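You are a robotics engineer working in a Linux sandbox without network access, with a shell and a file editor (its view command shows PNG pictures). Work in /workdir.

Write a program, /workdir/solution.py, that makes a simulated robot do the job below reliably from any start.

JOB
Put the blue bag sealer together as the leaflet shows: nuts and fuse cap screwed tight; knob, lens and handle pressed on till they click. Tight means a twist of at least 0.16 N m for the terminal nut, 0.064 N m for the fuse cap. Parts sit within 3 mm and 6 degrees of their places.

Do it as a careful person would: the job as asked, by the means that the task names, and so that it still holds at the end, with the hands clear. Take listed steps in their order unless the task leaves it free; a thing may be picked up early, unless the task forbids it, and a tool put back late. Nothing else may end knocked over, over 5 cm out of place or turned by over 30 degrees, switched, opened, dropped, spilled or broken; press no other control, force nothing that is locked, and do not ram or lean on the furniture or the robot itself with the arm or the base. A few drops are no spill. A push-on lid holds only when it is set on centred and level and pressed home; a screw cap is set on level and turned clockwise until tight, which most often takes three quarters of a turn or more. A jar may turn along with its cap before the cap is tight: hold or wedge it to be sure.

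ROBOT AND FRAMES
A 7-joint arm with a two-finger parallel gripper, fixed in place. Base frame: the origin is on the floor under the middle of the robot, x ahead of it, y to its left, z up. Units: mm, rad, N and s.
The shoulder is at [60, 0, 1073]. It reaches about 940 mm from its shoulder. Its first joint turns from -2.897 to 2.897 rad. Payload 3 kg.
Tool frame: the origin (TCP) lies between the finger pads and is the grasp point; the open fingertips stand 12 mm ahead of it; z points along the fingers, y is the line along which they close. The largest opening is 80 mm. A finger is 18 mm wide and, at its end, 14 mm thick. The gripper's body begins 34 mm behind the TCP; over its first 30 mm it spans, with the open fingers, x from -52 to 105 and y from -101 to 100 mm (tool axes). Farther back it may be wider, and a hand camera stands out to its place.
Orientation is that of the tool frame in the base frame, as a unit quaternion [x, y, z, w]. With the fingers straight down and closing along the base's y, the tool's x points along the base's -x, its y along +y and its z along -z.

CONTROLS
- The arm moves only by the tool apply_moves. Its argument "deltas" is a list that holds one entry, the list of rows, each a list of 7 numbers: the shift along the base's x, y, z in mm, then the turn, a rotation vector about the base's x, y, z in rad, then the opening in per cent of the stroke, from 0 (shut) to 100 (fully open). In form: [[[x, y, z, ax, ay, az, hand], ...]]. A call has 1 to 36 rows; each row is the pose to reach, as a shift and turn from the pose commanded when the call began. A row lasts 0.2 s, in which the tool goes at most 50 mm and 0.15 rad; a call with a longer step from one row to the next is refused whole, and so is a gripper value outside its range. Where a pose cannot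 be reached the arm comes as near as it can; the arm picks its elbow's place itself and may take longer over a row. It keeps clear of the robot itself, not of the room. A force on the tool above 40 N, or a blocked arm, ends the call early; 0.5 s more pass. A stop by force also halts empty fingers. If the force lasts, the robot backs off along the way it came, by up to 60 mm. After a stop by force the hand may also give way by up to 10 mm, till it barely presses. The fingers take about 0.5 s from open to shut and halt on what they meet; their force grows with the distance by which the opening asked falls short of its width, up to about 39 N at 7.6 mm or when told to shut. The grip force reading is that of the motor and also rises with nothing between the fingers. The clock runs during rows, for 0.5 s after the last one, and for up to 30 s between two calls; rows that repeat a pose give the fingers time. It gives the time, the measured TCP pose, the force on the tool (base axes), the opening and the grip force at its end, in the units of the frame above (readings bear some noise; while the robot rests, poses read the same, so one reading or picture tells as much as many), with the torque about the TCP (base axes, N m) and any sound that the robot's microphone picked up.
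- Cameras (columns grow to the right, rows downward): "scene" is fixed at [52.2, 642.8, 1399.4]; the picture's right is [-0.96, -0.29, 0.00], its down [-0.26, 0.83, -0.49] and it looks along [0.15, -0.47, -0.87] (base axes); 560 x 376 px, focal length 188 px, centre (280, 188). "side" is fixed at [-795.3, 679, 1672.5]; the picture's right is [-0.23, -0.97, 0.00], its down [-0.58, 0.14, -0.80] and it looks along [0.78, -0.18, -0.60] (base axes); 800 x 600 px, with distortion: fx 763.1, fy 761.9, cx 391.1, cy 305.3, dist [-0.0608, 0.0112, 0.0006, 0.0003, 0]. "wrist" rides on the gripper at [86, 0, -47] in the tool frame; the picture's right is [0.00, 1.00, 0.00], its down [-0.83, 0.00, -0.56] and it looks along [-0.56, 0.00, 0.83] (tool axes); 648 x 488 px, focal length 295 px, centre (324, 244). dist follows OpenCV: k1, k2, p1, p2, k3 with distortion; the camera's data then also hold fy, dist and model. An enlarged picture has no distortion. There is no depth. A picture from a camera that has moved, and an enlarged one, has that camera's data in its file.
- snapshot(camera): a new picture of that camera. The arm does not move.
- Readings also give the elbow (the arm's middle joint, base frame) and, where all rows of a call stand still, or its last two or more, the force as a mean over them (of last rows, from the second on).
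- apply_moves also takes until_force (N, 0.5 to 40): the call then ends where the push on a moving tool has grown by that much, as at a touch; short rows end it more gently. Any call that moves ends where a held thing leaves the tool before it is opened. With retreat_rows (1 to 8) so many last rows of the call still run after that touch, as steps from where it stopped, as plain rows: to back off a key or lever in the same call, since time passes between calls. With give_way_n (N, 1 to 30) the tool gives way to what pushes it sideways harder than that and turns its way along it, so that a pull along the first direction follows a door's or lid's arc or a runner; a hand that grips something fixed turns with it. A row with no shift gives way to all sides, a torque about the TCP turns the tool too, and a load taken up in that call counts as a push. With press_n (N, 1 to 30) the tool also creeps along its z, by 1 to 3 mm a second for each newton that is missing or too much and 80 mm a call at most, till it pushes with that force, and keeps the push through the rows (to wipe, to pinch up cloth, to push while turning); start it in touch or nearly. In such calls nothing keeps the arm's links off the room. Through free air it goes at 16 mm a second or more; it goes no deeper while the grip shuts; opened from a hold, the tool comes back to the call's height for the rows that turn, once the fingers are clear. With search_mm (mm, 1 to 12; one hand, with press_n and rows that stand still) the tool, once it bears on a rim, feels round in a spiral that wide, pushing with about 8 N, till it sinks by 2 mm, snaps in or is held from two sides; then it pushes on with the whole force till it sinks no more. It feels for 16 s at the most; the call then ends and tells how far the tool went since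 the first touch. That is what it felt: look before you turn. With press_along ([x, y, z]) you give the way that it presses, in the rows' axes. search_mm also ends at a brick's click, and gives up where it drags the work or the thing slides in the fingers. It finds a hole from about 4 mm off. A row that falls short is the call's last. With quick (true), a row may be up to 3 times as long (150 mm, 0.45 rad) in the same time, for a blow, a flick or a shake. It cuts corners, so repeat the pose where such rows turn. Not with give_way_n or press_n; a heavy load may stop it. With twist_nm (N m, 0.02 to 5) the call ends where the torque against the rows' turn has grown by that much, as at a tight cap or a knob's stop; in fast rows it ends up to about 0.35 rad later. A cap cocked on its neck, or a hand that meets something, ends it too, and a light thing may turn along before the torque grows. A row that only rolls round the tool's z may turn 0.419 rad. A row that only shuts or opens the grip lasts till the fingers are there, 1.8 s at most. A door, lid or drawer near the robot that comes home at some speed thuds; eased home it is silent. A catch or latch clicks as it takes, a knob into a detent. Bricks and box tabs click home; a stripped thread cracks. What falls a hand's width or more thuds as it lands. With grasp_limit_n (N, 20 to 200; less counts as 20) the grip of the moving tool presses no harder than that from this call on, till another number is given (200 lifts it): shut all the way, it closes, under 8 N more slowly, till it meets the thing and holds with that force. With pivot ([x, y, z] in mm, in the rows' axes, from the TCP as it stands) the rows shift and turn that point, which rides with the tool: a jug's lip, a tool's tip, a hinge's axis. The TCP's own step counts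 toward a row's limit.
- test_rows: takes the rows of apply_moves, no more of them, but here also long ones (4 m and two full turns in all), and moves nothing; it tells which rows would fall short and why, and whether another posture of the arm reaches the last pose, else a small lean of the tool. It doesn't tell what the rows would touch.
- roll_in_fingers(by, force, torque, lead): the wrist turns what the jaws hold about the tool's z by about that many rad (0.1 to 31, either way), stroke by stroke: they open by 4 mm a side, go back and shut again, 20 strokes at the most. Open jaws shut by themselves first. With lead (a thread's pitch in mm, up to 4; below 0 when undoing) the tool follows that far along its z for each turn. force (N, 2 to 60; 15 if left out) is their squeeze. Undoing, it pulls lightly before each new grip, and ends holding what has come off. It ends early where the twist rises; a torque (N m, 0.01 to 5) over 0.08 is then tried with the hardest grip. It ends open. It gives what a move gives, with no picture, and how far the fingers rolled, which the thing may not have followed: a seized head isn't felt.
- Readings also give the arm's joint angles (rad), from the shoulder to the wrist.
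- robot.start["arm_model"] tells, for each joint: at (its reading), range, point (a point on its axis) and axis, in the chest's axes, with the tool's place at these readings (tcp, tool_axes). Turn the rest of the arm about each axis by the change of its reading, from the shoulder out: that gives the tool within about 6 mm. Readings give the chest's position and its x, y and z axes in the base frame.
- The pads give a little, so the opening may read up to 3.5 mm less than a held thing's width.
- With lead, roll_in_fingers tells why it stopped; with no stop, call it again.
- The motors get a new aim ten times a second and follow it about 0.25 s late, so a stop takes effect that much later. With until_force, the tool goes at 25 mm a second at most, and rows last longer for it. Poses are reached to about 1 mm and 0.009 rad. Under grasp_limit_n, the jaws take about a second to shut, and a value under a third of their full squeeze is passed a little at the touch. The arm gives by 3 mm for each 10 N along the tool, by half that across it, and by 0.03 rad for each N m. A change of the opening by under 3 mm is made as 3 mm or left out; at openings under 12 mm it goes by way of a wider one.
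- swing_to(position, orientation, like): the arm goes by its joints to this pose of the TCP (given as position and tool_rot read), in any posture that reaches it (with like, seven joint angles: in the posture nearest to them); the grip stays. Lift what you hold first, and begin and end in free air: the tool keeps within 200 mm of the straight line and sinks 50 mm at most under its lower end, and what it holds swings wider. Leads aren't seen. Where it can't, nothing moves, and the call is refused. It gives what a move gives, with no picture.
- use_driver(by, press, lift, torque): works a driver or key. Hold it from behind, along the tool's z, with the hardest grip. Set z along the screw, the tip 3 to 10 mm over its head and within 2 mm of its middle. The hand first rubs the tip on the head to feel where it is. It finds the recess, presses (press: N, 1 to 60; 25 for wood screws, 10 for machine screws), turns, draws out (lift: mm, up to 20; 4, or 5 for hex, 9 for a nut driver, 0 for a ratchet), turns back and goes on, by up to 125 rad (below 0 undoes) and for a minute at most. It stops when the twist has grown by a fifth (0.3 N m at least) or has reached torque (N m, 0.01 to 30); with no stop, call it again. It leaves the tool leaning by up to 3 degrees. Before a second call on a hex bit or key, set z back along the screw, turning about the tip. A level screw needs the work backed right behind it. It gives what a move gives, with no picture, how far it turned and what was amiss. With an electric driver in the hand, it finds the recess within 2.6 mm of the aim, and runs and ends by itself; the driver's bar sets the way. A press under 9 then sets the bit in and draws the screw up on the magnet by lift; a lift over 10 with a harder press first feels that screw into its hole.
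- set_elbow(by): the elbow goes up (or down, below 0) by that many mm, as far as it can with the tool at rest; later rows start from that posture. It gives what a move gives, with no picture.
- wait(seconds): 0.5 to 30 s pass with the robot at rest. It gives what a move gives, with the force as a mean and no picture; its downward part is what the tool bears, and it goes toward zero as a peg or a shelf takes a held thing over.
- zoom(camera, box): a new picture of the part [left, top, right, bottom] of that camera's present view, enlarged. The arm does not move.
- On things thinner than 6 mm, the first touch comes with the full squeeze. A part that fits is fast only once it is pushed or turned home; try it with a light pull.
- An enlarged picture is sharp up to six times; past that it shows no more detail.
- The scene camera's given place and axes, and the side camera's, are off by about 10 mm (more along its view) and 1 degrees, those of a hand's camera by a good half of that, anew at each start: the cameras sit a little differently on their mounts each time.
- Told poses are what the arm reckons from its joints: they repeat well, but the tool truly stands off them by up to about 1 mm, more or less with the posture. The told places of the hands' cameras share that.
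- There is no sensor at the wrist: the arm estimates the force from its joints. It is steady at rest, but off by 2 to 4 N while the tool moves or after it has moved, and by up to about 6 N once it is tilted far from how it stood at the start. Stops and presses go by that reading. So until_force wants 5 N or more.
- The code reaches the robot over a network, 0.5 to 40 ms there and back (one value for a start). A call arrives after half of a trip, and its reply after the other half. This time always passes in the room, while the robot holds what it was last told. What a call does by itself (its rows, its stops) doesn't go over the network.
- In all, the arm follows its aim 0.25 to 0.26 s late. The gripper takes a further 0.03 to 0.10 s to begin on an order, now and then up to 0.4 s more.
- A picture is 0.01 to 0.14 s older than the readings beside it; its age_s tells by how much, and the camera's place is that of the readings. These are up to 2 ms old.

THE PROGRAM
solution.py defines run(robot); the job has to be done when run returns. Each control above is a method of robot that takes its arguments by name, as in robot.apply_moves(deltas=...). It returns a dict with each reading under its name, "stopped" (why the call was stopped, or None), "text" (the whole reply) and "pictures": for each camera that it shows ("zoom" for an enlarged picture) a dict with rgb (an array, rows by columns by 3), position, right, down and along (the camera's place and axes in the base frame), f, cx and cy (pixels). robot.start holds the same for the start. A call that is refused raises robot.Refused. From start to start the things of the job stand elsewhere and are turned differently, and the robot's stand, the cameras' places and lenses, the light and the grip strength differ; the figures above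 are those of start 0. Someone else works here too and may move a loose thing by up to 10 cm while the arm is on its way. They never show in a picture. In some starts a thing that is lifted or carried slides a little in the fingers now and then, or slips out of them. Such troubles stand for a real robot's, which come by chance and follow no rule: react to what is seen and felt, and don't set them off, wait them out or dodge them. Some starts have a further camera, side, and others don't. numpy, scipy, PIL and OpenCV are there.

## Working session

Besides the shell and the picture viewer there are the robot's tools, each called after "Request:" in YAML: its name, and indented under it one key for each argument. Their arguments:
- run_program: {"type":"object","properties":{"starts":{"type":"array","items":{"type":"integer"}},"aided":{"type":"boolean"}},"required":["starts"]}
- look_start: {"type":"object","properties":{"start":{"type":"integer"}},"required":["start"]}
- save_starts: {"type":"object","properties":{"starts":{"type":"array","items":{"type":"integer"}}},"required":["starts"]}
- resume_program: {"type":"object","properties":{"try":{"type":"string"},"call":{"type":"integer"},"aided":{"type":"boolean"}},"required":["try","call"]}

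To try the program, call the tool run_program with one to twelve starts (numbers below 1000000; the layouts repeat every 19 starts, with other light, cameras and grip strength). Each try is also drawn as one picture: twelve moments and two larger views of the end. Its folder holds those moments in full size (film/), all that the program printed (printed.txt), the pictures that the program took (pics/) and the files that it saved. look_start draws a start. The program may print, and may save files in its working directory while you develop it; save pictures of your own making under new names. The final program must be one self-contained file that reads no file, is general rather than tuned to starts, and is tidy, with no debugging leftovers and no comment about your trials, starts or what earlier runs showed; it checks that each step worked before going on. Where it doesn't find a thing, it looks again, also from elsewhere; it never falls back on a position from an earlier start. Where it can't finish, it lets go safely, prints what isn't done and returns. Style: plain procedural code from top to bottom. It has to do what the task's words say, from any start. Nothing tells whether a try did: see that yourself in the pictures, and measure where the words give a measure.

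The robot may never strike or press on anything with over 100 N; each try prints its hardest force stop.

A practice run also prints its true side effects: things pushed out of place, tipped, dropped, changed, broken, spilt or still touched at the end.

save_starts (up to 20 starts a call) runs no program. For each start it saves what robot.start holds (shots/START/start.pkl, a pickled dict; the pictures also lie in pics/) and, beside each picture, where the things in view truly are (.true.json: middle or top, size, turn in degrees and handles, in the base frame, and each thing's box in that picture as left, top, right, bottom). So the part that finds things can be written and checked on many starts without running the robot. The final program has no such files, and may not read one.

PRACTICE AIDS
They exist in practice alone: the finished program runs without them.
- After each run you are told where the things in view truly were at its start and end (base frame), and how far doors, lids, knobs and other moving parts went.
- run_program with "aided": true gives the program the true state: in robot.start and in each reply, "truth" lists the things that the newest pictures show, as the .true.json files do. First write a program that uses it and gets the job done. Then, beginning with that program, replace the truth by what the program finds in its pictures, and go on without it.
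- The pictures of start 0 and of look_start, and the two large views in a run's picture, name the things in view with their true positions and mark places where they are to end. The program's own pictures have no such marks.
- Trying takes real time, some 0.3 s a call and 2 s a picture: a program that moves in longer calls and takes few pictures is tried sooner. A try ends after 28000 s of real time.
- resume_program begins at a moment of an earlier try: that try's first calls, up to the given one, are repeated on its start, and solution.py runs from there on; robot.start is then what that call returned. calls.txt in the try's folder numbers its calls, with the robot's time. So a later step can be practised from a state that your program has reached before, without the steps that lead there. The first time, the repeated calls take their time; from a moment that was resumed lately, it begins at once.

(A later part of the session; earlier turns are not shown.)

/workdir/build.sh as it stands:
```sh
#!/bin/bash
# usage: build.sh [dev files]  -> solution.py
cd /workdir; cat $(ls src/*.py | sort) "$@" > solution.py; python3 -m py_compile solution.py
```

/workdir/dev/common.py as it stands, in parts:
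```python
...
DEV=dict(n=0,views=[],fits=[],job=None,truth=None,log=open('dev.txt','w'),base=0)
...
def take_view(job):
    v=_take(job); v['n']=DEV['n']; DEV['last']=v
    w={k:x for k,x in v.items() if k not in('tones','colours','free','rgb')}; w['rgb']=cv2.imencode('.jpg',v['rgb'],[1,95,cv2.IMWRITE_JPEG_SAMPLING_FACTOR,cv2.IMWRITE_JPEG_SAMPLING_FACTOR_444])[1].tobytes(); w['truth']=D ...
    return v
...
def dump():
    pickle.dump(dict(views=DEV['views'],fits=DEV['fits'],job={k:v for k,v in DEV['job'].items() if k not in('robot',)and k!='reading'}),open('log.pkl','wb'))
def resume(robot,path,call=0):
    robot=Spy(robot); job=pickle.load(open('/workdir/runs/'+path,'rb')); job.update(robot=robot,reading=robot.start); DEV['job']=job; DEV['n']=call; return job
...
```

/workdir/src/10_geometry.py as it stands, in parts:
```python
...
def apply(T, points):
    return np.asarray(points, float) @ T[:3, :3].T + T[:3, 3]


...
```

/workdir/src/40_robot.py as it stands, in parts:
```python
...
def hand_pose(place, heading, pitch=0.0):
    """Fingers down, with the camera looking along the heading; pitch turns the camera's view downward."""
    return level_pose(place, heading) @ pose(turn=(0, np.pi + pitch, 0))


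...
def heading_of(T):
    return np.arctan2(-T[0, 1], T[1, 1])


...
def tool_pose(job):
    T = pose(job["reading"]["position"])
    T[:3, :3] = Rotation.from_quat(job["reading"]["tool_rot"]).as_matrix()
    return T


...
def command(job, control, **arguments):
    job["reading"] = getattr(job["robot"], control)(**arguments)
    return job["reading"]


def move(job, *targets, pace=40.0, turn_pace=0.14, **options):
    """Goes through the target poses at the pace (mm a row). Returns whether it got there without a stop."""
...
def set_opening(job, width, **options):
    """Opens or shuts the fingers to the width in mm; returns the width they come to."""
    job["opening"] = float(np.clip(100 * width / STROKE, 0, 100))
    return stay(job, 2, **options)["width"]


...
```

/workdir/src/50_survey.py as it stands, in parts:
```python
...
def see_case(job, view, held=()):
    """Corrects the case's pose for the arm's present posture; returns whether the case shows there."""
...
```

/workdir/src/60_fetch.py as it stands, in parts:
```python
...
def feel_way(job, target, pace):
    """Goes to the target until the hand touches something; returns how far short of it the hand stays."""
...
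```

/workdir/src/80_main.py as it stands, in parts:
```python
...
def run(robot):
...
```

Request:
run_program:
  starts: [1,2,3,4]
  aided: true

```text
start 1: the program ran to its end; ended at 654 s after 271 calls; force stops 0; side effects: none; picture: runs/017_start1/film.png
truly, at the start (base frame, mm): blue sealer case middle [519.0, 445.0, 757.0], turned -45.0 degrees; insulating bar middle [171.0, 577.0, 718.0], turned -49.0 degrees; heating element middle [203.0, 604.0, 715.0], turned -49.0 degrees; clamp rail middle [269.0, 662.0, 718.0], turned -49.0 degrees; clamp rail middle [299.0, 688.0, 718.0], turned -49.0 degrees; strip cover middle [236.0, 633.0, 719.0], turned -49.0 degrees; ceramic fuse middle [681.0, 91.0, 722.0], turned -42.0 degrees; blue pressure arm middle [429.0, 342.0, 724.0], turned -48.0 degrees; hinge pin middle [765.0, 183.0, 720.0], turned -42.0 degrees; terminal nut middle [712.0, 103.0, 712.0], turned 72.0 degrees; terminal nut middle [652.0, 107.0, 712.0], turned 161.0 degrees; fuse cap middle [633.0, 230.0, 719.0], turned 14.0 degrees; timer knob middle [671.0, 178.0, 714.0], turned -42.0 degrees; lamp lens middle [821.0, 164.0, 709.0], turned 154.0 degrees; arm handle middle [694.0, 258.0, 716.0], turned -42.0 degrees; strip tray middle [234.0, 632.0, 708.0], turned -49.0 degrees
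truly, at the end (base frame, mm): blue sealer case middle [518.0, 445.0, 757.0], turned -45.0 degrees; insulating bar middle [551.0, 430.0, 766.0], turned -44.0 degrees; heating element middle [551.0, 430.0, 771.0], turned -44.0 degrees; clamp rail middle [536.0, 415.0, 766.0], turned -45.0 degrees; clamp rail middle [567.0, 445.0, 766.0], turned -44.0 degrees; strip cover middle [552.0, 430.0, 768.0], turned -44.0 degrees; ceramic fuse middle [681.0, 91.0, 722.0], turned -42.0 degrees; blue pressure arm middle [429.0, 342.0, 724.0], turned -48.0 degrees; hinge pin middle [765.0, 183.0, 720.0], turned -42.0 degrees; terminal nut middle [629.0, 352.0, 780.0], turned -39.0 degrees; terminal nut middle [473.0, 507.0, 778.0], turned 44.0 degrees; fuse cap middle [633.0, 230.0, 719.0], turned 14.0 degrees; timer knob middle [671.0, 178.0, 714.0], turned -42.0 degrees; lamp lens middle [821.0, 164.0, 709.0], turned 154.0 degrees; arm handle middle [694.0, 258.0, 716.0], turned -42.0 degrees; strip tray middle [235.0, 632.0, 708.0], turned -49.0 degrees
Stopped: the front clamp rail does not sit right.
Not fitted: front clamp rail, fuse, fuse cap, timer knob, lamp lens, pressure arm, hinge pin, handle.

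start 2: the program ran to its end; ended at 804 s after 310 calls; force stops 0; side effects: none; picture: runs/017_start2/film.png
truly, at the start (base frame, mm): blue sealer case middle [486.0, 357.0, 757.0], turned -44.0 degrees; insulating bar middle [127.0, 502.0, 718.0], turned -49.0 degrees; heating element middle [158.0, 529.0, 715.0], turned -49.0 degrees; clamp rail middle [224.0, 588.0, 718.0], turned -49.0 degrees; clamp rail middle [254.0, 614.0, 718.0], turned -49.0 degrees; strip cover middle [191.0, 559.0, 719.0], turned -49.0 degrees; ceramic fuse middle [665.0, -17.0, 722.0], turned -45.0 degrees; blue pressure arm middle [407.0, 260.0, 724.0], turned -54.0 degrees; hinge pin middle [753.0, 71.0, 720.0], turned -45.0 degrees; terminal nut middle [714.0, 105.0, 712.0], turned 157.0 degrees; terminal nut middle [639.0, 10.0, 712.0], turned -9.0 degrees; fuse cap middle [686.0, -39.0, 719.0], turned 148.0 degrees; timer knob middle [676.0, 62.0, 714.0], turned 13.0 degrees; lamp lens middle [628.0, 90.0, 713.0], turned 53.0 degrees; arm handle middle [673.0, 175.0, 716.0], turned -132.0 degrees; knob tray middle [672.0, 75.0, 712.0], turned -45.0 degrees
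truly, at the end (base frame, mm): blue sealer case middle [487.0, 357.0, 757.0], turned -44.0 degrees; insulating bar middle [520.0, 342.0, 766.0], turned -44.0 degrees; heating element middle [520.0, 342.0, 771.0], turned -44.0 degrees; clamp rail middle [506.0, 326.0, 766.0], turned -44.0 degrees; clamp rail middle [535.0, 356.0, 766.0], turned -45.0 degrees; strip cover middle [520.0, 341.0, 768.0], turned -44.0 degrees; ceramic fuse middle [418.0, 373.0, 778.0], turned -105.0 degrees; blue pressure arm middle [407.0, 260.0, 724.0], turned -54.0 degrees; hinge pin middle [753.0, 71.0, 720.0], turned -45.0 degrees; terminal nut middle [442.0, 418.0, 778.0], turned 99.0 degrees; terminal nut middle [599.0, 264.0, 778.0], turned -118.0 degrees; fuse cap middle [686.0, -39.0, 719.0], turned 148.0 degrees; timer knob middle [676.0, 62.0, 714.0], turned 13.0 degrees; lamp lens middle [628.0, 90.0, 713.0], turned 53.0 degrees; arm handle middle [673.0, 175.0, 716.0], turned -132.0 degrees; knob tray middle [672.0, 75.0, 712.0], turned -45.0 degrees
Stopped: the fuse does not sit right.
Not fitted: fuse, fuse cap, timer knob, lamp lens, pressure arm, hinge pin, handle.

start 3: the program ran to its end; ended at 811 s after 274 calls; force stops 6, the hardest at 60 N; side effects: none; picture: runs/017_start3/film.png
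truly, at the start (base frame, mm): blue sealer case middle [489.0, 492.0, 757.0], turned -46.0 degrees; insulating bar middle [129.0, 640.0, 718.0], turned -44.0 degrees; heating element middle [158.0, 670.0, 715.0], turned -44.0 degrees; clamp rail middle [220.0, 733.0, 718.0], turned -44.0 degrees; clamp rail middle [247.0, 762.0, 718.0], turned -44.0 degrees; strip cover middle [189.0, 701.0, 719.0], turned -44.0 degrees; blue pressure arm middle [360.0, 430.0, 724.0], turned -52.0 degrees; hinge pin middle [741.0, 228.0, 720.0], turned -46.0 degrees; terminal nut middle [560.0, 229.0, 712.0], turned -46.0 degrees; terminal nut middle [690.0, 183.0, 712.0], turned -23.0 degrees; fuse cap middle [602.0, 299.0, 719.0], turned 146.0 degrees; timer knob middle [641.0, 212.0, 714.0], turned 114.0 degrees; lamp lens middle [503.0, 242.0, 709.0], turned -147.0 degrees; arm handle middle [675.0, 307.0, 716.0], turned -46.0 degrees; strip tray middle [188.0, 700.0, 708.0], turned -44.0 degrees
truly, at the end (base frame, mm): blue sealer case middle [521.0, 382.0, 760.0], turned -137.0 degrees; insulating bar middle [503.0, 349.0, 768.0], turned -137.0 degrees; heating element middle [504.0, 349.0, 773.0], turned -137.0 degrees; clamp rail middle [200.0, 752.0, 718.0], turned -49.0 degrees; clamp rail middle [231.0, 779.0, 718.0], turned -49.0 degrees; strip cover middle [167.0, 724.0, 719.0], turned -49.0 degrees; ceramic fuse middle [667.0, 116.0, 722.0], turned -46.0 degrees; blue pressure arm middle [311.0, 464.0, 724.0], turned -55.0 degrees; hinge pin middle [756.0, 204.0, 720.0], turned -46.0 degrees; terminal nut middle [423.0, 274.0, 778.0], turned 155.0 degrees; terminal nut middle [583.0, 425.0, 782.0], turned -123.0 degrees; fuse cap middle [617.0, 273.0, 719.0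], turned 147.0 degrees; timer knob middle [656.0, 187.0, 714.0], turned 114.0 degrees; lamp lens middle [476.0, 217.0, 709.0], turned -116.0 degrees; arm handle middle [690.0, 281.0, 716.0], turned -45.0 degrees
Stopped: the strip cover is not in sight.
Not fitted: strip cover, back clamp rail, front clamp rail, fuse, fuse cap, timer knob, lamp lens, pressure arm, hinge pin, handle.

start 4: the program ran to its end; ended at 751 s after 284 calls; force stops 0; side effects: none; picture: runs/017_start4/film.png
truly, at the start (base frame, mm): blue sealer case middle [511.0, 451.0, 757.0], turned -39.0 degrees; insulating bar middle [169.0, 574.0, 718.0], turned -44.0 degrees; heating element middle [198.0, 604.0, 715.0], turned -44.0 degrees; clamp rail middle [259.0, 667.0, 718.0], turned -44.0 degrees; clamp rail middle [287.0, 696.0, 718.0], turned -44.0 degrees; strip cover middle [228.0, 636.0, 719.0], turned -44.0 degrees; ceramic fuse middle [683.0, 102.0, 722.0], turned -41.0 degrees; blue pressure arm middle [429.0, 349.0, 724.0], turned -45.0 degrees; hinge pin middle [764.0, 196.0, 720.0], turned -41.0 degrees; terminal nut middle [585.0, 180.0, 712.0], turned -41.0 degrees; terminal nut middle [630.0, 141.0, 712.0], turned -41.0 degrees; fuse cap middle [626.0, 228.0, 719.0], turned -41.0 degrees; timer knob middle [665.0, 175.0, 714.0], turned -68.0 degrees; lamp lens middle [728.0, 114.0, 713.0], turned -26.0 degrees; arm handle middle [692.0, 269.0, 716.0], turned -41.0 degrees; icing crumb middle [557.0, 711.0, 943.0], turned -45.0 degrees
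truly, at the end (base frame, mm): blue sealer case middle [512.0, 450.0, 757.0], turned -39.0 degrees; insulating bar middle [547.0, 438.0, 766.0], turned -39.0 degrees; heating element middle [546.0, 437.0, 771.0], turned -39.0 degrees; clamp rail middle [534.0, 421.0, 766.0], turned -39.0 degrees; clamp rail middle [561.0, 454.0, 766.0], turned -39.0 degrees; strip cover middle [548.0, 438.0, 768.0], turned -39.0 degrees; ceramic fuse middle [444.0, 460.0, 778.0], turned -69.0 degrees; blue pressure arm middle [429.0, 349.0, 724.0], turned -45.0 degrees; hinge pin middle [764.0, 196.0, 720.0], turned -41.0 degrees; terminal nut middle [632.0, 367.0, 778.0], turned -95.0 degrees; terminal nut middle [462.0, 507.0, 778.0], turned -95.0 degrees; fuse cap middle [626.0, 228.0, 719.0], turned -41.0 degrees; timer knob middle [665.0, 175.0, 714.0], turned -68.0 degrees; lamp lens middle [728.0, 114.0, 713.0], turned -26.0 degrees; arm handle middle [692.0, 269.0, 716.0], turned -41.0 degrees; knob tray middle [683.0, 194.0, 712.0], turned -41.0 degrees
Stopped: the fuse does not sit right.
Not fitted: fuse, fuse cap, timer knob, lamp lens, pressure arm, hinge pin, handle.
```

```bash
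cd /workdir
cut -c1-260 runs/017_start3/dev.txt | head -120
```

```text
  spotted [('stand', (364, -126, 4, 0.0)), ('tray', (305, -54, -2, -0.01)), ('bar', (-356, -155, 12, 0.03)), ('element', (-358, -113, 12, 0.03)), ('nut', (362, -69, 2, 0.0)), ('nut', (238, -131, 4, -0.0)), ('cover', (-359, -69, 11, 0.03)), ('rail', (-362, 15, 
== state 0 after call 16 t 27.2
## insulating bar
   look#18 True 0.98 0.98 [ 0.  -0.2  0.1] [0 0 1] at [-356.5 -155.6   11.8] [ 0  0 34]
   look#20 True 0.95 0.98 [-0.2  0.3  0.1] [0 0 0] at [-356.6 -155.3   11.9] [ 0  0 34]
  grip True w 21.0 force 28.5 at [-311.8 -153.9   27.  heading -3.11 wrist 0.18
   held#25 True 0.81 0.77 [ 0.6 -0.2 -0.1] [0 5 4] w 21.0
   held#27 True 0.95 0.95 [-0.1 -0.   0.3] [0 4 0] w 21.0
   case#27 True 0.78 [0.3 0.  0.5] [0 0 1]
   held#29 True 0.95 0.95 [ 0.1 -0.  -0. ] [ 0 -3  0] w 21.0
   case#29 True 0.65 [-0.1  0.1  0.3] [0 0 1]
   held#31 True 0.88 0.89 [ 0.   0.  -0.2] [0 2 0] w 21.0
  set_on True [ 0.3  0.6 -0.3]
   case#35 True 0.72 [-0.   0.3 -0.2] [ 0  0 -1]
  INSPECT bar True 0.72 0.98 0.98 [ 0.1 -0.1  0.2] [ 1 -2 -1]
   TRUE insulating bar [35.7 11.7 63.4] yaw 0 tilt 0 [60. 68.]
== state 1 after call 35 t 68.4
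## heating element
   look#37 True 0.71 0.72 [-0.3  0.1  0.2] [0 0 2] at [-358.4 -113.4   11.6] [ 0  1 33]
   look#39 True 0.67 0.63 [-0.   0.  -0.1] [0 0 0] at [-358.5 -113.4   11.5] [ 0  1 33]
  grip True w 5.0 force 29.5 at [-278.5 -109.8   19.7 heading -3.10 wrist 0.27
   held#44 True 0.74 0.73 [0.5 0.  0.1] [0 4 1] w 5.0
   held#46 True 0.80 0.77 [ 0.4 -0.1  0.5] [0 1 0] w 5.0
   case#46 True 0.66 [ 0.  -0.6  0. ] [0 0 0]
   held#48 True 0.80 0.80 [ 0.2 -0.  -0.5] [ 0 -8  1] w 5.0
   case#48 True 0.76 [-0.   0.4 -0. ] [0 0 1]
   held#50 True 0.79 0.81 [ 0.1  0.  -0.3] [ 0 -4  0] w 5.0
   case#50 True 0.73 [-0.  -0.2 -0.1] [0 0 0]
   held#52 True 0.80 0.80 [-0.1  0.  -0.4] [ 0 -3  0] w 5.0
   case#52 True 0.74 [-0.1  0.1  0.3] [0 0 0]
   held#54 True 0.79 0.80 [ 0.   0.  -0.1] [ 0 -1  0] w 5.0
   case#54 True 0.77 [ 0.1  0.1 -0.1] [ 0  0 -1]
   held#56 True 0.67 0.67 [-0.4 -0.   0.3] [0 7 0] w 5.0
  set_on True [-0.3  0.7  5. ]
   case#60 True 0.68 [-0.1 -0.   0. ] [ 0  0 -1]
  INSPECT element True 0.68 0.94 0.90 [-0.4  0.4 -0.8] [0 4 0]
   TRUE heating element [35.  12.6 68.3] yaw 0 tilt 0 [68. 69.]
== state 2 after call 60 t 97.0
## terminal nut by the hinge
   look#62 True 0.86 0.85 [ 0.4 -0.9  1. ] [0 0 0] at [362.3 -70.2   1.7] [ 0  1 -1]
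   look#64 True 0.79 0.81 [-0.  -0.6  2.2] [0 0 0] at [362.3 -70.8   3.9] [ 0  1 -1]
  grip True w 22.1 force 29.0 at [361.9 -70.3  19.7 heading 1.31 wrist -0.56
   held#69 True 0.78 0.78 [ 0.   0.3 -0.2] [1 2 0] w 22.1
   held#71 True 0.59 0.59 [-0.1 -0.3  0.1] [0 0 0] w 22.1
   case#71 True 0.62 [ 0.2 -0.2 -0.3] [0 1 0]
   held#73 True 0.78 0.79 [ 0.   0.2 -0. ] [2 0 0] w 22.1
   case#73 True 0.59 [ 0.1 -0.2  0. ] [ 0  0 -1]
   held#75 True 0.79 0.80 [ 0.1  0.1 -0. ] [ 2 -1  0] w 22.1
   case#75 True 0.62 [ 0.1  0.2 -0.3] [0 0 0]
  #76 apply {'until_force': 8.0} [-75.2  12.4  91. ] F [0.0, 2.2, 0.9] w 22.1 | stopped in row 6: touch
   held#78 True 0.79 0.72 [-0.1 -0.1  0.1] [ 3 -1  0] w 22.1
  set_on True [-0.1 -0.   6.1]
  #79 roll_ {'by': 6.283185307179586, 'force': 20, 'torque': 0.2, 'lead': 1.0} [-74.8  12.7  90.1] F [-3.1, -2.1, -0.6] w 35.3 | fingers rolled: 6.283 strokes: 4
  #81 roll_ {'by': 18.84955592153876, 'force': 20, 'torque': 0.2, 'lead': 1.0} [-75.3  11.6  83.7] F [-0.7, -1.4, -0.6] w 35.3 | fingers rolled: 18.85 strokes: 8
  #83 roll_ {'by': 18.84955592153876, 'force': 20, 'torque': 0.2, 'lead': 1.0} [-75.5  11.7  82.8] F [-1.1, 0.0, 0.0] w 35.6 | fingers rolled: 14.137 strokes: 9 stopped: the twist at the wrist rose to the torque asked for
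   case#98 True 0.65 [-0.3  0.1 -0.1] [0 1 0]
  INSPECT nut True 0.65 0.80 0.79 [ 0.2  0.3 -0.1] [  2  -4 862]
   TRUE terminal nut [ 238.8 -131.8   10.5] yaw 0 tilt 0 [ 4. 17.]
   TRUE terminal nut [-74.2  12.2  75.9] yaw 13 tilt 0 [69. 82.]
== state 3 after call 98 t 305.6
## terminal nut at the free end
   look#100 True 0.79 0.80 [0.1 0.  0.4] [0 0 0] at [ 238.5 -131.3    4.9] [ 1 -1  1]
   look#102 True 0.84 0.88 [-0.   0.   0.1] [0 0 0] at [ 238.5 -131.2    5. ] [ 1 -1  1]
  grip True w 21.8 force 29.0 at [ 238.5 -131.8   20.3 heading 2.36 wrist 0.34
   held#107 True 0.95 0.78 [ 0.3 -0.3 -0.2] [1 2 0] w 21.8
   held#109 True 0.87 0.75 [-0.  -0.1 -0.1] [0 0 0] w 21.8
   case#109 True 0.71 [ 0.3 -0.2  0.7] [0 0 0]
   held#111 True 0.84 0.80 [0. 0. 0.] [0 1 0] w 21.8
   case#111 True 0.75 [-0.   0.2  0. ] [0 0 0]
  #112 apply {'until_force': 8.0} [145.1  12.   90.4] F [-2.5, -1.9, 0.7] w 21.6 | stopped in row 5: touch
   held#114 True 0.86 0.81 [ 0.3 -0.2  0.1] [0 1 0] w 21.6
  set_on True [ 0.  -0.3  5.9]
  #115 roll_ {'by': 6.283185307179586, 'force': 20, 'torque': 0.2, 'lead': 1.0} [145.2  12.2  89.5] F [-1.0, -2.0, 0.2] w 34.4 | fingers rolled: 6.283 strokes: 4
  #117 roll_ {'by': 18.84955592153876, 'force': 20, 'torque': 0.2, 'lead': 1.0} [142.9  10.6  81.3] F [1.1, -1.2, -0.7] w 34.7 | fingers rolled: 11.886 strokes: 7 stopped: the twist at the wrist rose to the torque asked for
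   case#132 False 0.20 [0. 0. 0.] [0 0 0]
  INSPECT nut False 0.20 0.28 0.81 [-0.3  6.2  2.8] [  -1  -10 -191]
   TRUE terminal nut [145.4  18.   77.7] yaw 198 tilt 0 [72. 85.]
   TRUE terminal nut [-75.1  12.9  75.2] yaw 15 tilt 0 [69. 82.]
   look#134 True 0.80 0.80 [-0.1  0.2 -0. ] [0 0 0] at [144.7  18.5  71.7] [  -1  -10 -191]
   look#136 True 0.78 0.76 [-0.  -0.  -0.1] [0 0 0] at [144.6  18.5  71.7] [  -1  -10 -191]
  grip True w 22.1 force 28.5 at [144.6  18.2  90.6 heading 1.91 wrist -0.31
   held#141 True 0.77 0.63 [ 0.  -0.  -0.7] [ 4 -5  0] w 22.1
  #142 apply {} [145.   18.  167.5] F [-0.8, -2.2, 0.8] w 0.0 | stopped in row 4: the held thing left the tool; the commanded pose is now the measured one
   held#143 False 0.33 0.48 [-4.2  7.4  4.7] [182 105  -1] w 0.0
   case#143 False 0.24 [0. 0. 0.] [0 0 0]
  !! LOOK_FOR terminal nut at the free end
  spotted [('stand', (363, -127, 4, 0.02)), ('tray', (304, -57, 1, -0.0)), ('nut', None), ('cover', (-360, -70, 10, 0.03)), ('rail', (-363, 14, 11, 0.03)), ('rail', (-362, -26, 10, 0.03)), ('fuse', (363, -127, 4, 0.02)), ('cap', (216, -52, 4, -0.0)), ('knob', 
  found [155.5   9.3  71.7] [0 0 0]
   TRUE terminal nut [156.2   9.   77.7] yaw 198 tilt 0 [72. 85.]
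   TRUE terminal nut [-63.8  11.7  75.2] yaw 13 tilt 0 [69. 82.]
   look#160 True 0.82 0.82 [0.1 0.3 0.5] [0 0 0] at [155.7   9.6  72.2] [0 0 0]
   look#162 True 0.81 0.84 [-0.1  0.1 -0.2] [0 0 0] at [155.6   9.7  72. ] [0 0 0]
  grip True w 21.3 force 28.7 at [155.1  10.   88.1 heading 2.87 wrist 0.67
   held#167 True 0.58 0.89 [ 0.4 -0.  -1. ] [-12 -58   0] w 21.3
   held#169 False 0.29 0.32 [ 2.8 -0.2 -1.3] [1 0 0] w 22.1
   case#169 False 0.06 [0. 0. 0.] [0 0 0]
  #170 apply {} [151.5  13.4 169.7] F [-1.1, 0.7, 0.6] w 30.0 | heard: thud
  !! LOOK_FOR terminal nut at the free end
  spotted [('stand', (363, -127, 3, 0.01)), ('tray', (303, -57, 0, -0.01)), ('nut', None), ('cover', (-360, -70, 10, 0.03)), ('rail', (-363, 14, 11, 0.03)), ('rail', (-362, -26, 11, 0.03)), ('fuse', (363, -127, 3, 0.01)), ('cap', (216, -52, 4, -0.0)), ('knob',
  found [-41.7  14.1  69.9] [0 0 0]
   TRUE terminal nut [178.8  12.2  85.8] yaw 125 tilt 1 [79. 92.]
   TRUE terminal nut [-41.2  13.4  76.2] yaw 13 tilt 1 [71. 84.]
   look#186 True 0.79 0.78 [-1.2 -0.3 -1.3] [0 0 0] at [-42.9  13.7  68.6] [0 0 0]
   look#188 True 0.76 0.73 [ 0.6 -0.1  1.2] [0 0 0] at [-42.3  13.6  69.8] [0 0 0]
  grip True w 22.1 force 28.9 at [-42.5  13.3  85.4 heading 3.14 wrist 0.63
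   held#193 True 0.43 0.67 [ 0.   0.1 -0.5] [ 0 92  0] w 22.1
   held#195 True 0.24 0.42 [-1.6 -0.1 -2.9] [ -1 241   0] w 21.8
   case#195 False 0.05 [0. 0. 0.] [0 0 0]
  !! LOOK_FOR_CASE
  #196 apply {} [ 78.7 -43.8 203.8] F [-0.4, 0.0, -0.5] w 0.0 | stopped in row 3: the held thing left the tool; the commanded pose is now the measured one
   held#201 False 0.44 0.38 [-3.6 -0.6  0.6] [ 0 -2  0] w 0.0
   case#201 True 0.60 [ 0.4  0.3 -1.2] [0 0 3]
  !! LOOK_FOR terminal nut at the free end
  #215 apply {} [-144.7 -164.2  189.1] F [-2.4, -2.9, 2.5] w 79.5 | out of reach, approached as far as the arm can: row 5 (row 5: the arm is stretched; short by 7.0 mm and 0.0 rad) stopped in row 5: the force on the tool passed its limit at 40 N (the readings 
  #217 apply {} [-158.4 -157.1  196.1] F [-1.6, -0.3, 0.4] w 79.5 | stopped in row 3: the force on the tool passed its limit at 57 N (the readings are from after the stop); the commanded pose is now the measured one
  spotted [('stand', None), ('tray', None), ('nut', None), ('cover', None), ('rail', None), ('rail', None), ('fuse', None), ('cap', None), ('knob', None), ('lens', (155, 81, 9, -0.0)), ('arm', None), ('pin', None), ('handle', None)]
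  found [145.2  11.7  69.6] [0 0 0]
   TRUE terminal nut [145.4  12.2  76.2] yaw 125 tilt 1 [71. 85.]
   TRUE terminal nut [-75.3  12.6  77.1] yaw 14 tilt 1 [74. 87.]
   look#220 True 0.76 0.76 [-0.3  0.4 -0.2] [0 0 0] at [144.9  12.1  69.4] [0 0 0]
```

View /workdir/runs/017_start3/film.png

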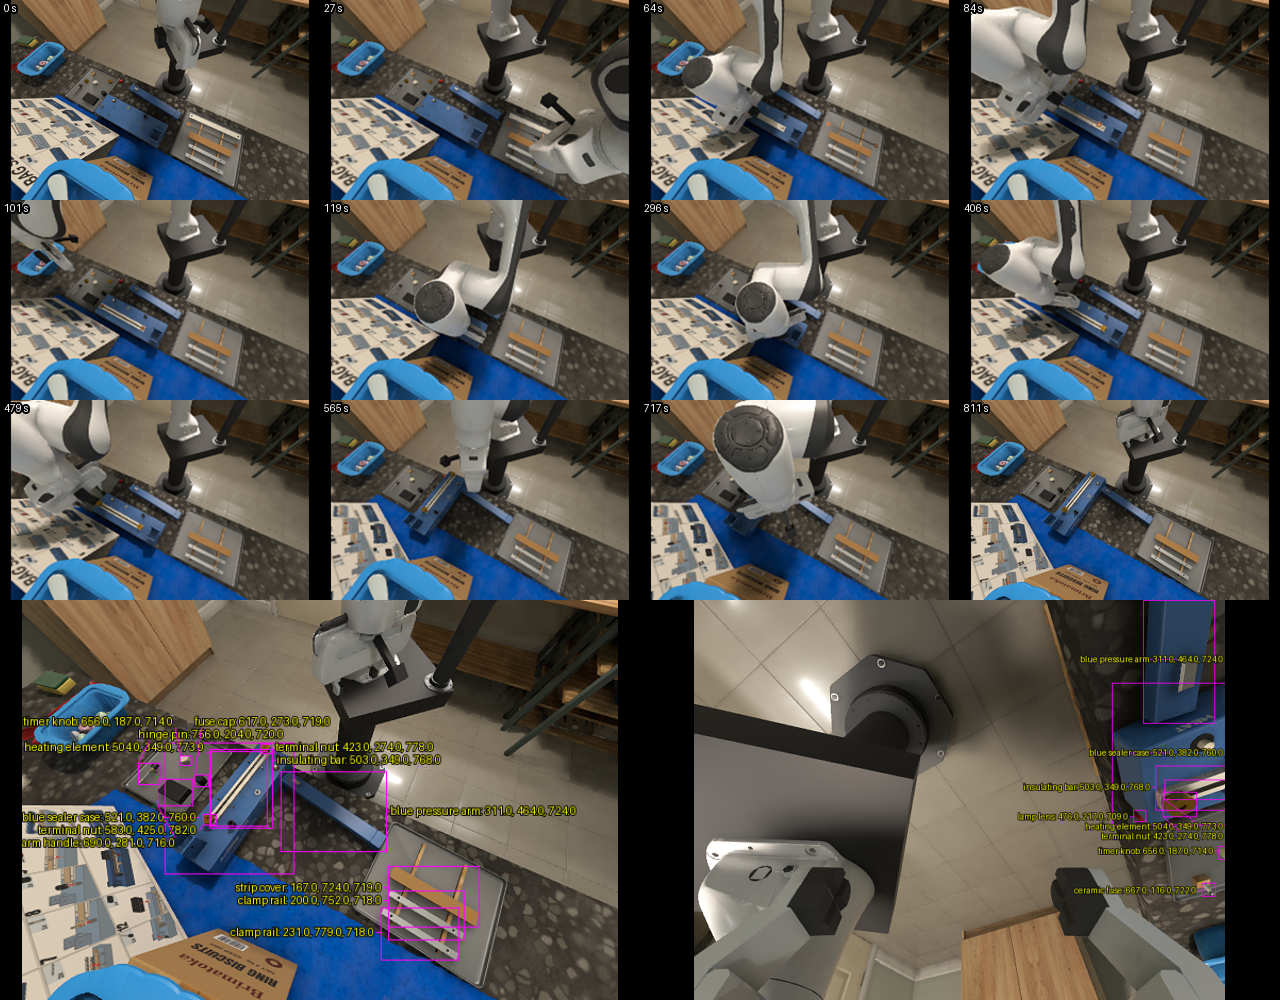

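```bash
cd /workdir && for s in 1 2 4; do echo "=== $s"; grep -E "^##|roll_|INSPECT|grip |set_on|!!|heard|False" runs/017_start$s/dev.txt | sed -e "s/'force': 20, 'torque': 0.2, 'lead': 1.0//; s/the twist at the wrist rose to the torque asked for/TWIST/" | cut -c1-170 | head -52; done
```

```text
=== 1
## insulating bar
  grip True w 20.9 force 33.0 at [-294.9 -154.8   26.5 heading 3.07 wrist 0.18
  set_on True [-0.2 -0.  -0.1]
  INSPECT bar True 0.74 0.98 0.90 [-0.6 -0.1  0. ] [1 0 4]
## heating element
  grip True w 4.8 force 32.8 at [-256.6 -115.6   20.3 heading 3.07 wrist 0.27
  set_on True [-0.3  0.7  5.4]
  INSPECT element True 0.71 0.91 0.93 [-0.5  0.1 -0.4] [ 0  0 -3]
## terminal nut by the hinge
  grip True w 21.9 force 32.4 at [ 332.7 -144.8   18.6 heading 3.14 wrist 1.39
  set_on True [0.5 0.1 6.1]
  #77 roll_ {'by': 6.283185307179586, } [-74.5  12.5  88.6] F [-1.1, -1.0, 0.3] w 34.5 | fingers rolled: 6.283 strokes: 4
  #79 roll_ {'by': 18.84955592153876, } [-75.1  12.3  81.5] F [-1.0, -0.7, -0.1] w 34.5 | fingers rolled: 17.802 strokes: 7
  #81 roll_ {'by': 18.84955592153876, } [-75.   12.3  82.3] F [-2.1, -0.3, -0.5] w 34.5 | fingers rolled: 14.451 strokes: 7 stopped: TWIST
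  INSPECT nut True 0.67 0.74 0.74 [ 0.3  0.2 -0.2] [   0   -3 -977]
## terminal nut at the free end
  grip True w 22.1 force 32.6 at [ 379.  -106.7   17.1 heading 0.52 wrist -1.20
  set_on True [0.3 0.  5.6]
  #119 roll_ {'by': 6.283185307179586, } [145.4  12.3  87.4] F [-2.6, -1.2, -1.3] w 35.2 | fingers rolled: 6.283 strokes: 4
  #121 roll_ {'by': 18.84955592153876, } [145.4  10.6  81.1] F [-1.6, -1.9, 0.3] w 35.4 | fingers rolled: 12.305 strokes: 7 stopped: TWIST
  INSPECT nut True 0.72 0.81 0.80 [0.2 0.5 2. ] [   1   -1 1645]
## strip cover
  grip True w 27.6 force 33.1 at [-302.9  -66.9   25.3 heading 3.06 wrist 0.24
  set_on True [-0.7 -0.2 -0.1]
  INSPECT cover True 0.74 0.86 0.86 [-1.  -0.4  0.1] [ 1  0 -2]
## back clamp rail
  grip True w 12.0 force 33.3 at [-296.    16.9   28.3 heading 3.06 wrist 0.30
  set_on True [-0.2 -0.5  6.5]
  INSPECT rail True 0.74 0.92 0.92 [0.4 0.4 0.2] [ 0 -3 -1]
## front clamp rail
  grip True w 12.0 force 32.8 at [-298.8  -23.2   27.9 heading 3.06 wrist 0.27
  set_on True [-0.6  0.4  8.5]
  INSPECT rail False 0.70 0.76 0.84 [-2.3 -2.8 -1.4] [  2 -22   2]
  grip False w 80.0 force 0.1 at [ 64.2 -11.  126.9 heading 3.14 wrist 0.90
  !! LOOK_FOR front clamp rail
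   look#220 False 0.40 0.30 None at None
  grip False w 80.0 force 0.1 at [-282.9 -177.9  159.6 heading 3.06 wrist 0.17
  !! LOOK_FOR front clamp rail
   look#234 False 0.51 0.51 None at None
  grip False w 80.0 force 0.0 at [-285.1 -179.5  159.9 heading 3.06 wrist 0.17
  !! LOOK_FOR front clamp rail
   look#248 False 0.50 0.50 None at None
  grip False w 80.0 force 0.2 at [-284.8 -178.9  159.6 heading 3.06 wrist 0.17
  !! LOOK_FOR front clamp rail
  grip False w 80.0 force 0.0 at [-283.6 -176.7   68.6 heading 3.06 wrist 0.18
=== 2
## insulating bar
  grip True w 21.1 force 39.8 at [-313.3 -151.7   27.  heading 3.06 wrist 0.13
  set_on True [-0.3 -0.3 -0.4]
  INSPECT bar True 0.68 0.92 0.94 [-0.7 -0.4  0. ] [ 0 -1 -3]
## heating element
  grip True w 5.0 force 38.8 at [-275.3 -111.5   20.  heading 3.07 wrist 0.25
  set_on True [-0.6  0.   3.6]
  INSPECT element True 0.71 0.88 0.89 [-0.9  0.  -0.5] [ 0 -1 -4]
## terminal nut by the hinge
  grip True w 21.8 force 39.3 at [339.6 -20.6  20.9 heading 2.09 wrist 0.38
  set_on True [-0.1 -0.2  6.4]
  #83 roll_ {'by': 6.283185307179586, } [-75.   11.4  91.2] F [0.6, -1.5, 0.7] w 34.6 | fingers rolled: 6.283 strokes: 4
  #85 roll_ {'by': 18.84955592153876, } [-74.3  11.6  82.2] F [-0.1, -1.3, -0.3] w 34.6 | fingers rolled: 17.977 strokes: 7
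  #87 roll_ {'by': 18.84955592153876, } [-75.2  12.7  84.3] F [1.3, 0.2, 0.1] w 34.6 | fingers rolled: 13.893 strokes: 7 stopped: TWIST
  INSPECT nut True 0.69 0.73 0.73 [ 0.2  0.3 -0.3] [ 1 -3 74]
## terminal nut at the free end
   look#104 False 0.00 0.00 None at None
  grip False w 79.9 force 0.0 at [339.9 -21.7 161.2 heading 2.09 wrist 0.37
  !! LOOK_FOR terminal nut at the free end
  grip True w 21.4 force 38.8 at [ 351.  -140.6   20.7 heading 2.62 wrist 1.04
  set_on True [-0.  -0.3  6. ]
  #133 roll_ {'by': 6.283185307179586, } [144.9  11.1  90.1] F [1.3, -1.5, -0.2] w 34.6 | fingers rolled: 6.283 strokes: 4
  #135 roll_ {'by': 18.84955592153876, } [144.8  11.6  81.3] F [2.0, -0.1, -1.3] w 34.6 | fingers rolled: 18.326 strokes: 7
  #137 roll_ {'by': 18.84955592153876, } [144.7  10.8  81.8] F [0.7, -0.2, 0.9] w 34.3 | fingers rolled: 14.661 strokes: 7 stopped: TWIST
  INSPECT nut True 0.75 0.85 0.85 [ 0.4  0.6 -0.8] [  -1   -9 -448]
## strip cover
  grip True w 27.4 force 39.4 at [-323.3  -65.3   24.8 heading 3.08 wrist 0.22
  set_on True [-0.5  0.2  0.1]
  INSPECT cover True 0.70 0.82 0.81 [-0.9 -0.8  0.3] [ 2 -1  0]
## back clamp rail
  grip True w 11.9 force 38.9 at [-316.8   18.5   27.4 heading 3.07 wrist 0.29
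  set_on True [0.5 0.4 6.5]
  INSPECT rail True 0.71 0.92 0.89 [ 0.7 -0.5  0.4] [ 0 -4 -4]
## front clamp rail
  grip True w 11.9 force 39.1 at [-320.   -20.6   28.  heading 3.07 wrist 0.25
  set_on True [0.1 0.4 5.7]
  INSPECT rail True 0.74 0.91 0.91 [ 0.2  0.1 -0.4] [ 0  2 -2]
## fuse
   look#223 False 0.48 0.48 None at None
  grip False w 79.9 force 0.0 at [ 389.1 -143.6  159.5 heading 2.87 wrist 1.34
  !! LOOK_FOR fuse
  grip True w 5.0 force 39.1 at [ 388.9 -143.4   35.5 heading 2.62 wrist 1.08
   held#250 False 0.25 0.26 [-0.1  0.   0. ] [0 0 0] w 5.0
  set_on False [ 0.  -0.1 -0. ]
  !! LOOK_FOR fuse
   look#267 False 0.52 0.53 None at None
  grip False w 79.9 force 0.1 at [ 390.  -141.5  159.6 heading 2.62 wrist 1.08
  !! LOOK_FOR fuse
   look#281 False 0.52 0.52 None at None
  grip False w 79.9 force 0.1 at [ 389.9 -142.3  160.6 heading 2.62 wrist 1.09
  !! LOOK_FOR fuse
   look#295 False 0.52 0.53 None at None
=== 4
## insulating bar
  grip True w 21.0 force 33.0 at [-298.6 -125.1   27.3 heading 3.07 wrist 0.28
  set_on True [-0.2  0.3  0.5]
  INSPECT bar True 0.70 0.94 0.85 [-0.2  0.7  0. ] [-1  0  0]
## heating element
  grip True w 4.8 force 33.2 at [-260.2  -85.8   20.2 heading 3.07 wrist 0.37
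  set_on True [-1.1 -0.4  5.2]
  INSPECT element True 0.71 0.89 0.90 [-0.6  0.2 -0.5] [-1  1  2]
## terminal nut by the hinge
  grip True w 22.0 force 32.8 at [ 288.4 -164.8   19.4 heading 2.09 wrist 0.37
  set_on True [-0.  -0.3  6.5]
  #75 roll_ {'by': 6.283185307179586, } [-75.   10.9  89.4] F [0.0, 0.1, 0.0] w 35.2 | fingers rolled: 6.283 strokes: 4
  #77 roll_ {'by': 18.84955592153876, } [-74.9  11.2  81.7] F [0.3, 0.1, -1.5] w 35.6 | fingers rolled: 18.85 strokes: 8
  #79 roll_ {'by': 18.84955592153876, } [-75.2  11.6  82.5] F [1.4, -0.3, -0.5] w 34.6 | fingers rolled: 13.945 strokes: 9 stopped: TWIST
  INSPECT nut True 0.61 0.71 0.70 [ 0.2  0.2 -0.1] [ 1  0 80]
## terminal nut at the free end
  grip True w 22.0 force 32.8 at [ 228.  -162.7   19.6 heading 2.10 wrist 0.29
  set_on True [-0.1  0.2  6.2]
  #111 roll_ {'by': 6.283185307179586, } [144.9  11.4  88.6] F [0.5, -0.7, 0.5] w 35.2 | fingers rolled: 6.283 strokes: 4
  #113 roll_ {'by': 18.84955592153876, } [144.6  12.6  81. ] F [0.0, -0.9, -0.5] w 35.6 | fingers rolled: 18.151 strokes: 7
  #115 roll_ {'by': 18.84955592153876, } [145.   11.1  82.3] F [0.3, -0.9, -0.2] w 34.6 | fingers rolled: 13.893 strokes: 7 stopped: TWIST
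  INSPECT nut True 0.66 0.79 0.79 [ 0.2  0.4 -0.2] [ 0 -7 75]
## strip cover
  grip True w 27.5 force 32.6 at [-307.7  -39.2   25.9 heading 3.07 wrist 0.32
  set_on True [-0.4  0.1  0.7]
  INSPECT cover True 0.71 0.82 0.82 [-0.1  0.7  0.2] [1 2 3]
## back clamp rail
  grip True w 11.9 force 32.7 at [-300.8   45.6   28.3 heading 3.06 wrist 0.37
  set_on True [-0.   0.2  6.2]
  INSPECT rail True 0.68 0.88 0.87 [0.8 0.4 0.5] [-1 -5  0]
## front clamp rail
  grip True w 11.9 force 33.2 at [-304.3    5.5   28.3 heading 3.07 wrist 0.36
  set_on True [-0.1  0.1  5.9]
  INSPECT rail True 0.71 0.89 0.89 [0.7 0.4 0.3] [ 0 -3  0]
## fuse
  grip True w 5.2 force 33.0 at [ 352.2 -161.6   34.9 heading 2.07 wrist 0.43
   held#210 False 0.17 0.25 [-4.8  9.7  9.3] [104  58   0] w 5.2
  set_on False [ 1.1 11.2  9.5]
  !! LOOK_FOR fuse
   look#227 False 0.49 0.47 None at None
  grip False w 80.0 force 0.0 at [ 352.3 -162.   160.  heading 2.08 wrist 0.44
  !! LOOK_FOR fuse
   look#241 False 0.48 0.48 None at None
  grip False w 80.0 force 0.1 at [ 352.6 -162.2  160.  heading 2.08 wrist 0.44
  !! LOOK_FOR fuse
   look#255 False 0.50 0.47 None at None
  grip False w 80.0 force 0.0 at [ 352.5 -162.   160.  heading 2.08 wrist 0.44
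  !! LOOK_FOR fuse
   look#269 False 0.49 0.47 None at None
  grip False w 80.0 force 0.0 at [ 352.4 -161.7  159.5 heading 2.07 wrist 0.44
  !! LOOK_FOR fuse
   look#283 False 0.44 0.44 None at None
```

```bash
cd /workdir && sed -n 96,100p runs/017_start3/calls.txt; cat > dev/exp4.py <<'E'

def run(robot):
    job=resume(robot,'017_start3/state_3.pkl',98); part=job['parts'][2]
    def yaw():
        take_view(job); return [t['yaw'] for t in DEV['truth'] if t['name']=='terminal nut' and t['centre'][2]>760]
    try:
        H=hand_pose(apply(job['case']@part['seat'],(0,0,15.5)),heading_of(tool_pose(job)))
        set_opening(job,33); feel_way(job,H,4)
        print(yaw())
        for tq in (0.12,0.16,0.2,0.16,0.2,0.24,0.2,0.24,0.28,0.32,0.4):
            r=command(job,'roll_in_fingers',by=2,force=20,torque=tq); print(tq,r['fingers rolled'],r['stopped'],yaw())
            job['opening']=34/.8; see_case(job,DEV['last']); move(job,hand_pose(apply(job['case']@part['seat'],(0,0,15.5)),heading_of(H)))
    finally: dump()
E
./build.sh dev/common.py dev/exp4.py
```

```text
96 304.4 s apply_moves
97 305.6 s apply_moves
98 305.6 s snapshot
99 309.0 s apply_moves
100 309.0 s snapshot
```

Request:
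resume_program:
  try: "017_start3"
  call: 98
  aided: true

```text
start 3: the program ran to its end; ended at 490 s after 36 calls; force stops 0; side effects: none; picture: runs/018_start3/film.png
truly, at the start (base frame, mm): blue sealer case middle [489.0, 492.0, 757.0], turned -46.0 degrees; insulating bar middle [129.0, 640.0, 718.0], turned -44.0 degrees; heating element middle [158.0, 670.0, 715.0], turned -44.0 degrees; clamp rail middle [220.0, 733.0, 718.0], turned -44.0 degrees; clamp rail middle [247.0, 762.0, 718.0], turned -44.0 degrees; strip cover middle [189.0, 701.0, 719.0], turned -44.0 degrees; blue pressure arm middle [360.0, 430.0, 724.0], turned -52.0 degrees; hinge pin middle [741.0, 228.0, 720.0], turned -46.0 degrees; terminal nut middle [560.0, 229.0, 712.0], turned -46.0 degrees; terminal nut middle [690.0, 183.0, 712.0], turned -23.0 degrees; fuse cap middle [602.0, 299.0, 719.0], turned 146.0 degrees; timer knob middle [641.0, 212.0, 714.0], turned 114.0 degrees; lamp lens middle [503.0, 242.0, 709.0], turned -147.0 degrees; arm handle middle [675.0, 307.0, 716.0], turned -46.0 degrees; strip tray middle [188.0, 700.0, 708.0], turned -44.0 degrees
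truly, at the end (base frame, mm): blue sealer case middle [489.0, 491.0, 757.0], turned -46.0 degrees; insulating bar middle [522.0, 474.0, 766.0], turned -46.0 degrees; heating element middle [522.0, 475.0, 771.0], turned -46.0 degrees; clamp rail middle [220.0, 733.0, 718.0], turned -44.0 degrees; clamp rail middle [247.0, 762.0, 718.0], turned -44.0 degrees; strip cover middle [189.0, 701.0, 719.0], turned -44.0 degrees; blue pressure arm middle [360.0, 430.0, 724.0], turned -52.0 degrees; hinge pin middle [741.0, 228.0, 720.0], turned -46.0 degrees; terminal nut middle [560.0, 229.0, 712.0], turned -46.0 degrees; terminal nut middle [445.0, 554.0, 778.0], turned -35.0 degrees; fuse cap middle [602.0, 299.0, 719.0], turned 146.0 degrees; timer knob middle [641.0, 212.0, 714.0], turned 114.0 degrees; lamp lens middle [503.0, 242.0, 709.0], turned -147.0 degrees; arm handle middle [675.0, 307.0, 716.0], turned -46.0 degrees; taped biscuit carton middle [598.0, 754.0, 822.0], turned -43.0 degrees; serving spoon middle [590.0, 734.0, 982.0], turned 86.0 degrees
[-33.0]
0.12 0.035 the twist at the wrist rose to the torque asked for [-33.0]
0.16 0.035 the twist at the wrist rose to the torque asked for [-33.0]
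0.2 0.035 the twist at the wrist rose to the torque asked for [-33.0]
0.16 0.017 the twist at the wrist rose to the torque asked for [-33.0]
0.2 0.035 the twist at the wrist rose to the torque asked for [-33.0]
0.24 2.007 None [-34.0]
0.2 0.209 the twist at the wrist rose to the torque asked for [-34.0]
0.24 0.192 the twist at the wrist rose to the torque asked for [-34.0]
0.28 2.007 None [-35.0]
0.32 2.007 None [-35.0]
0.4 2.007 None [-35.0]
```

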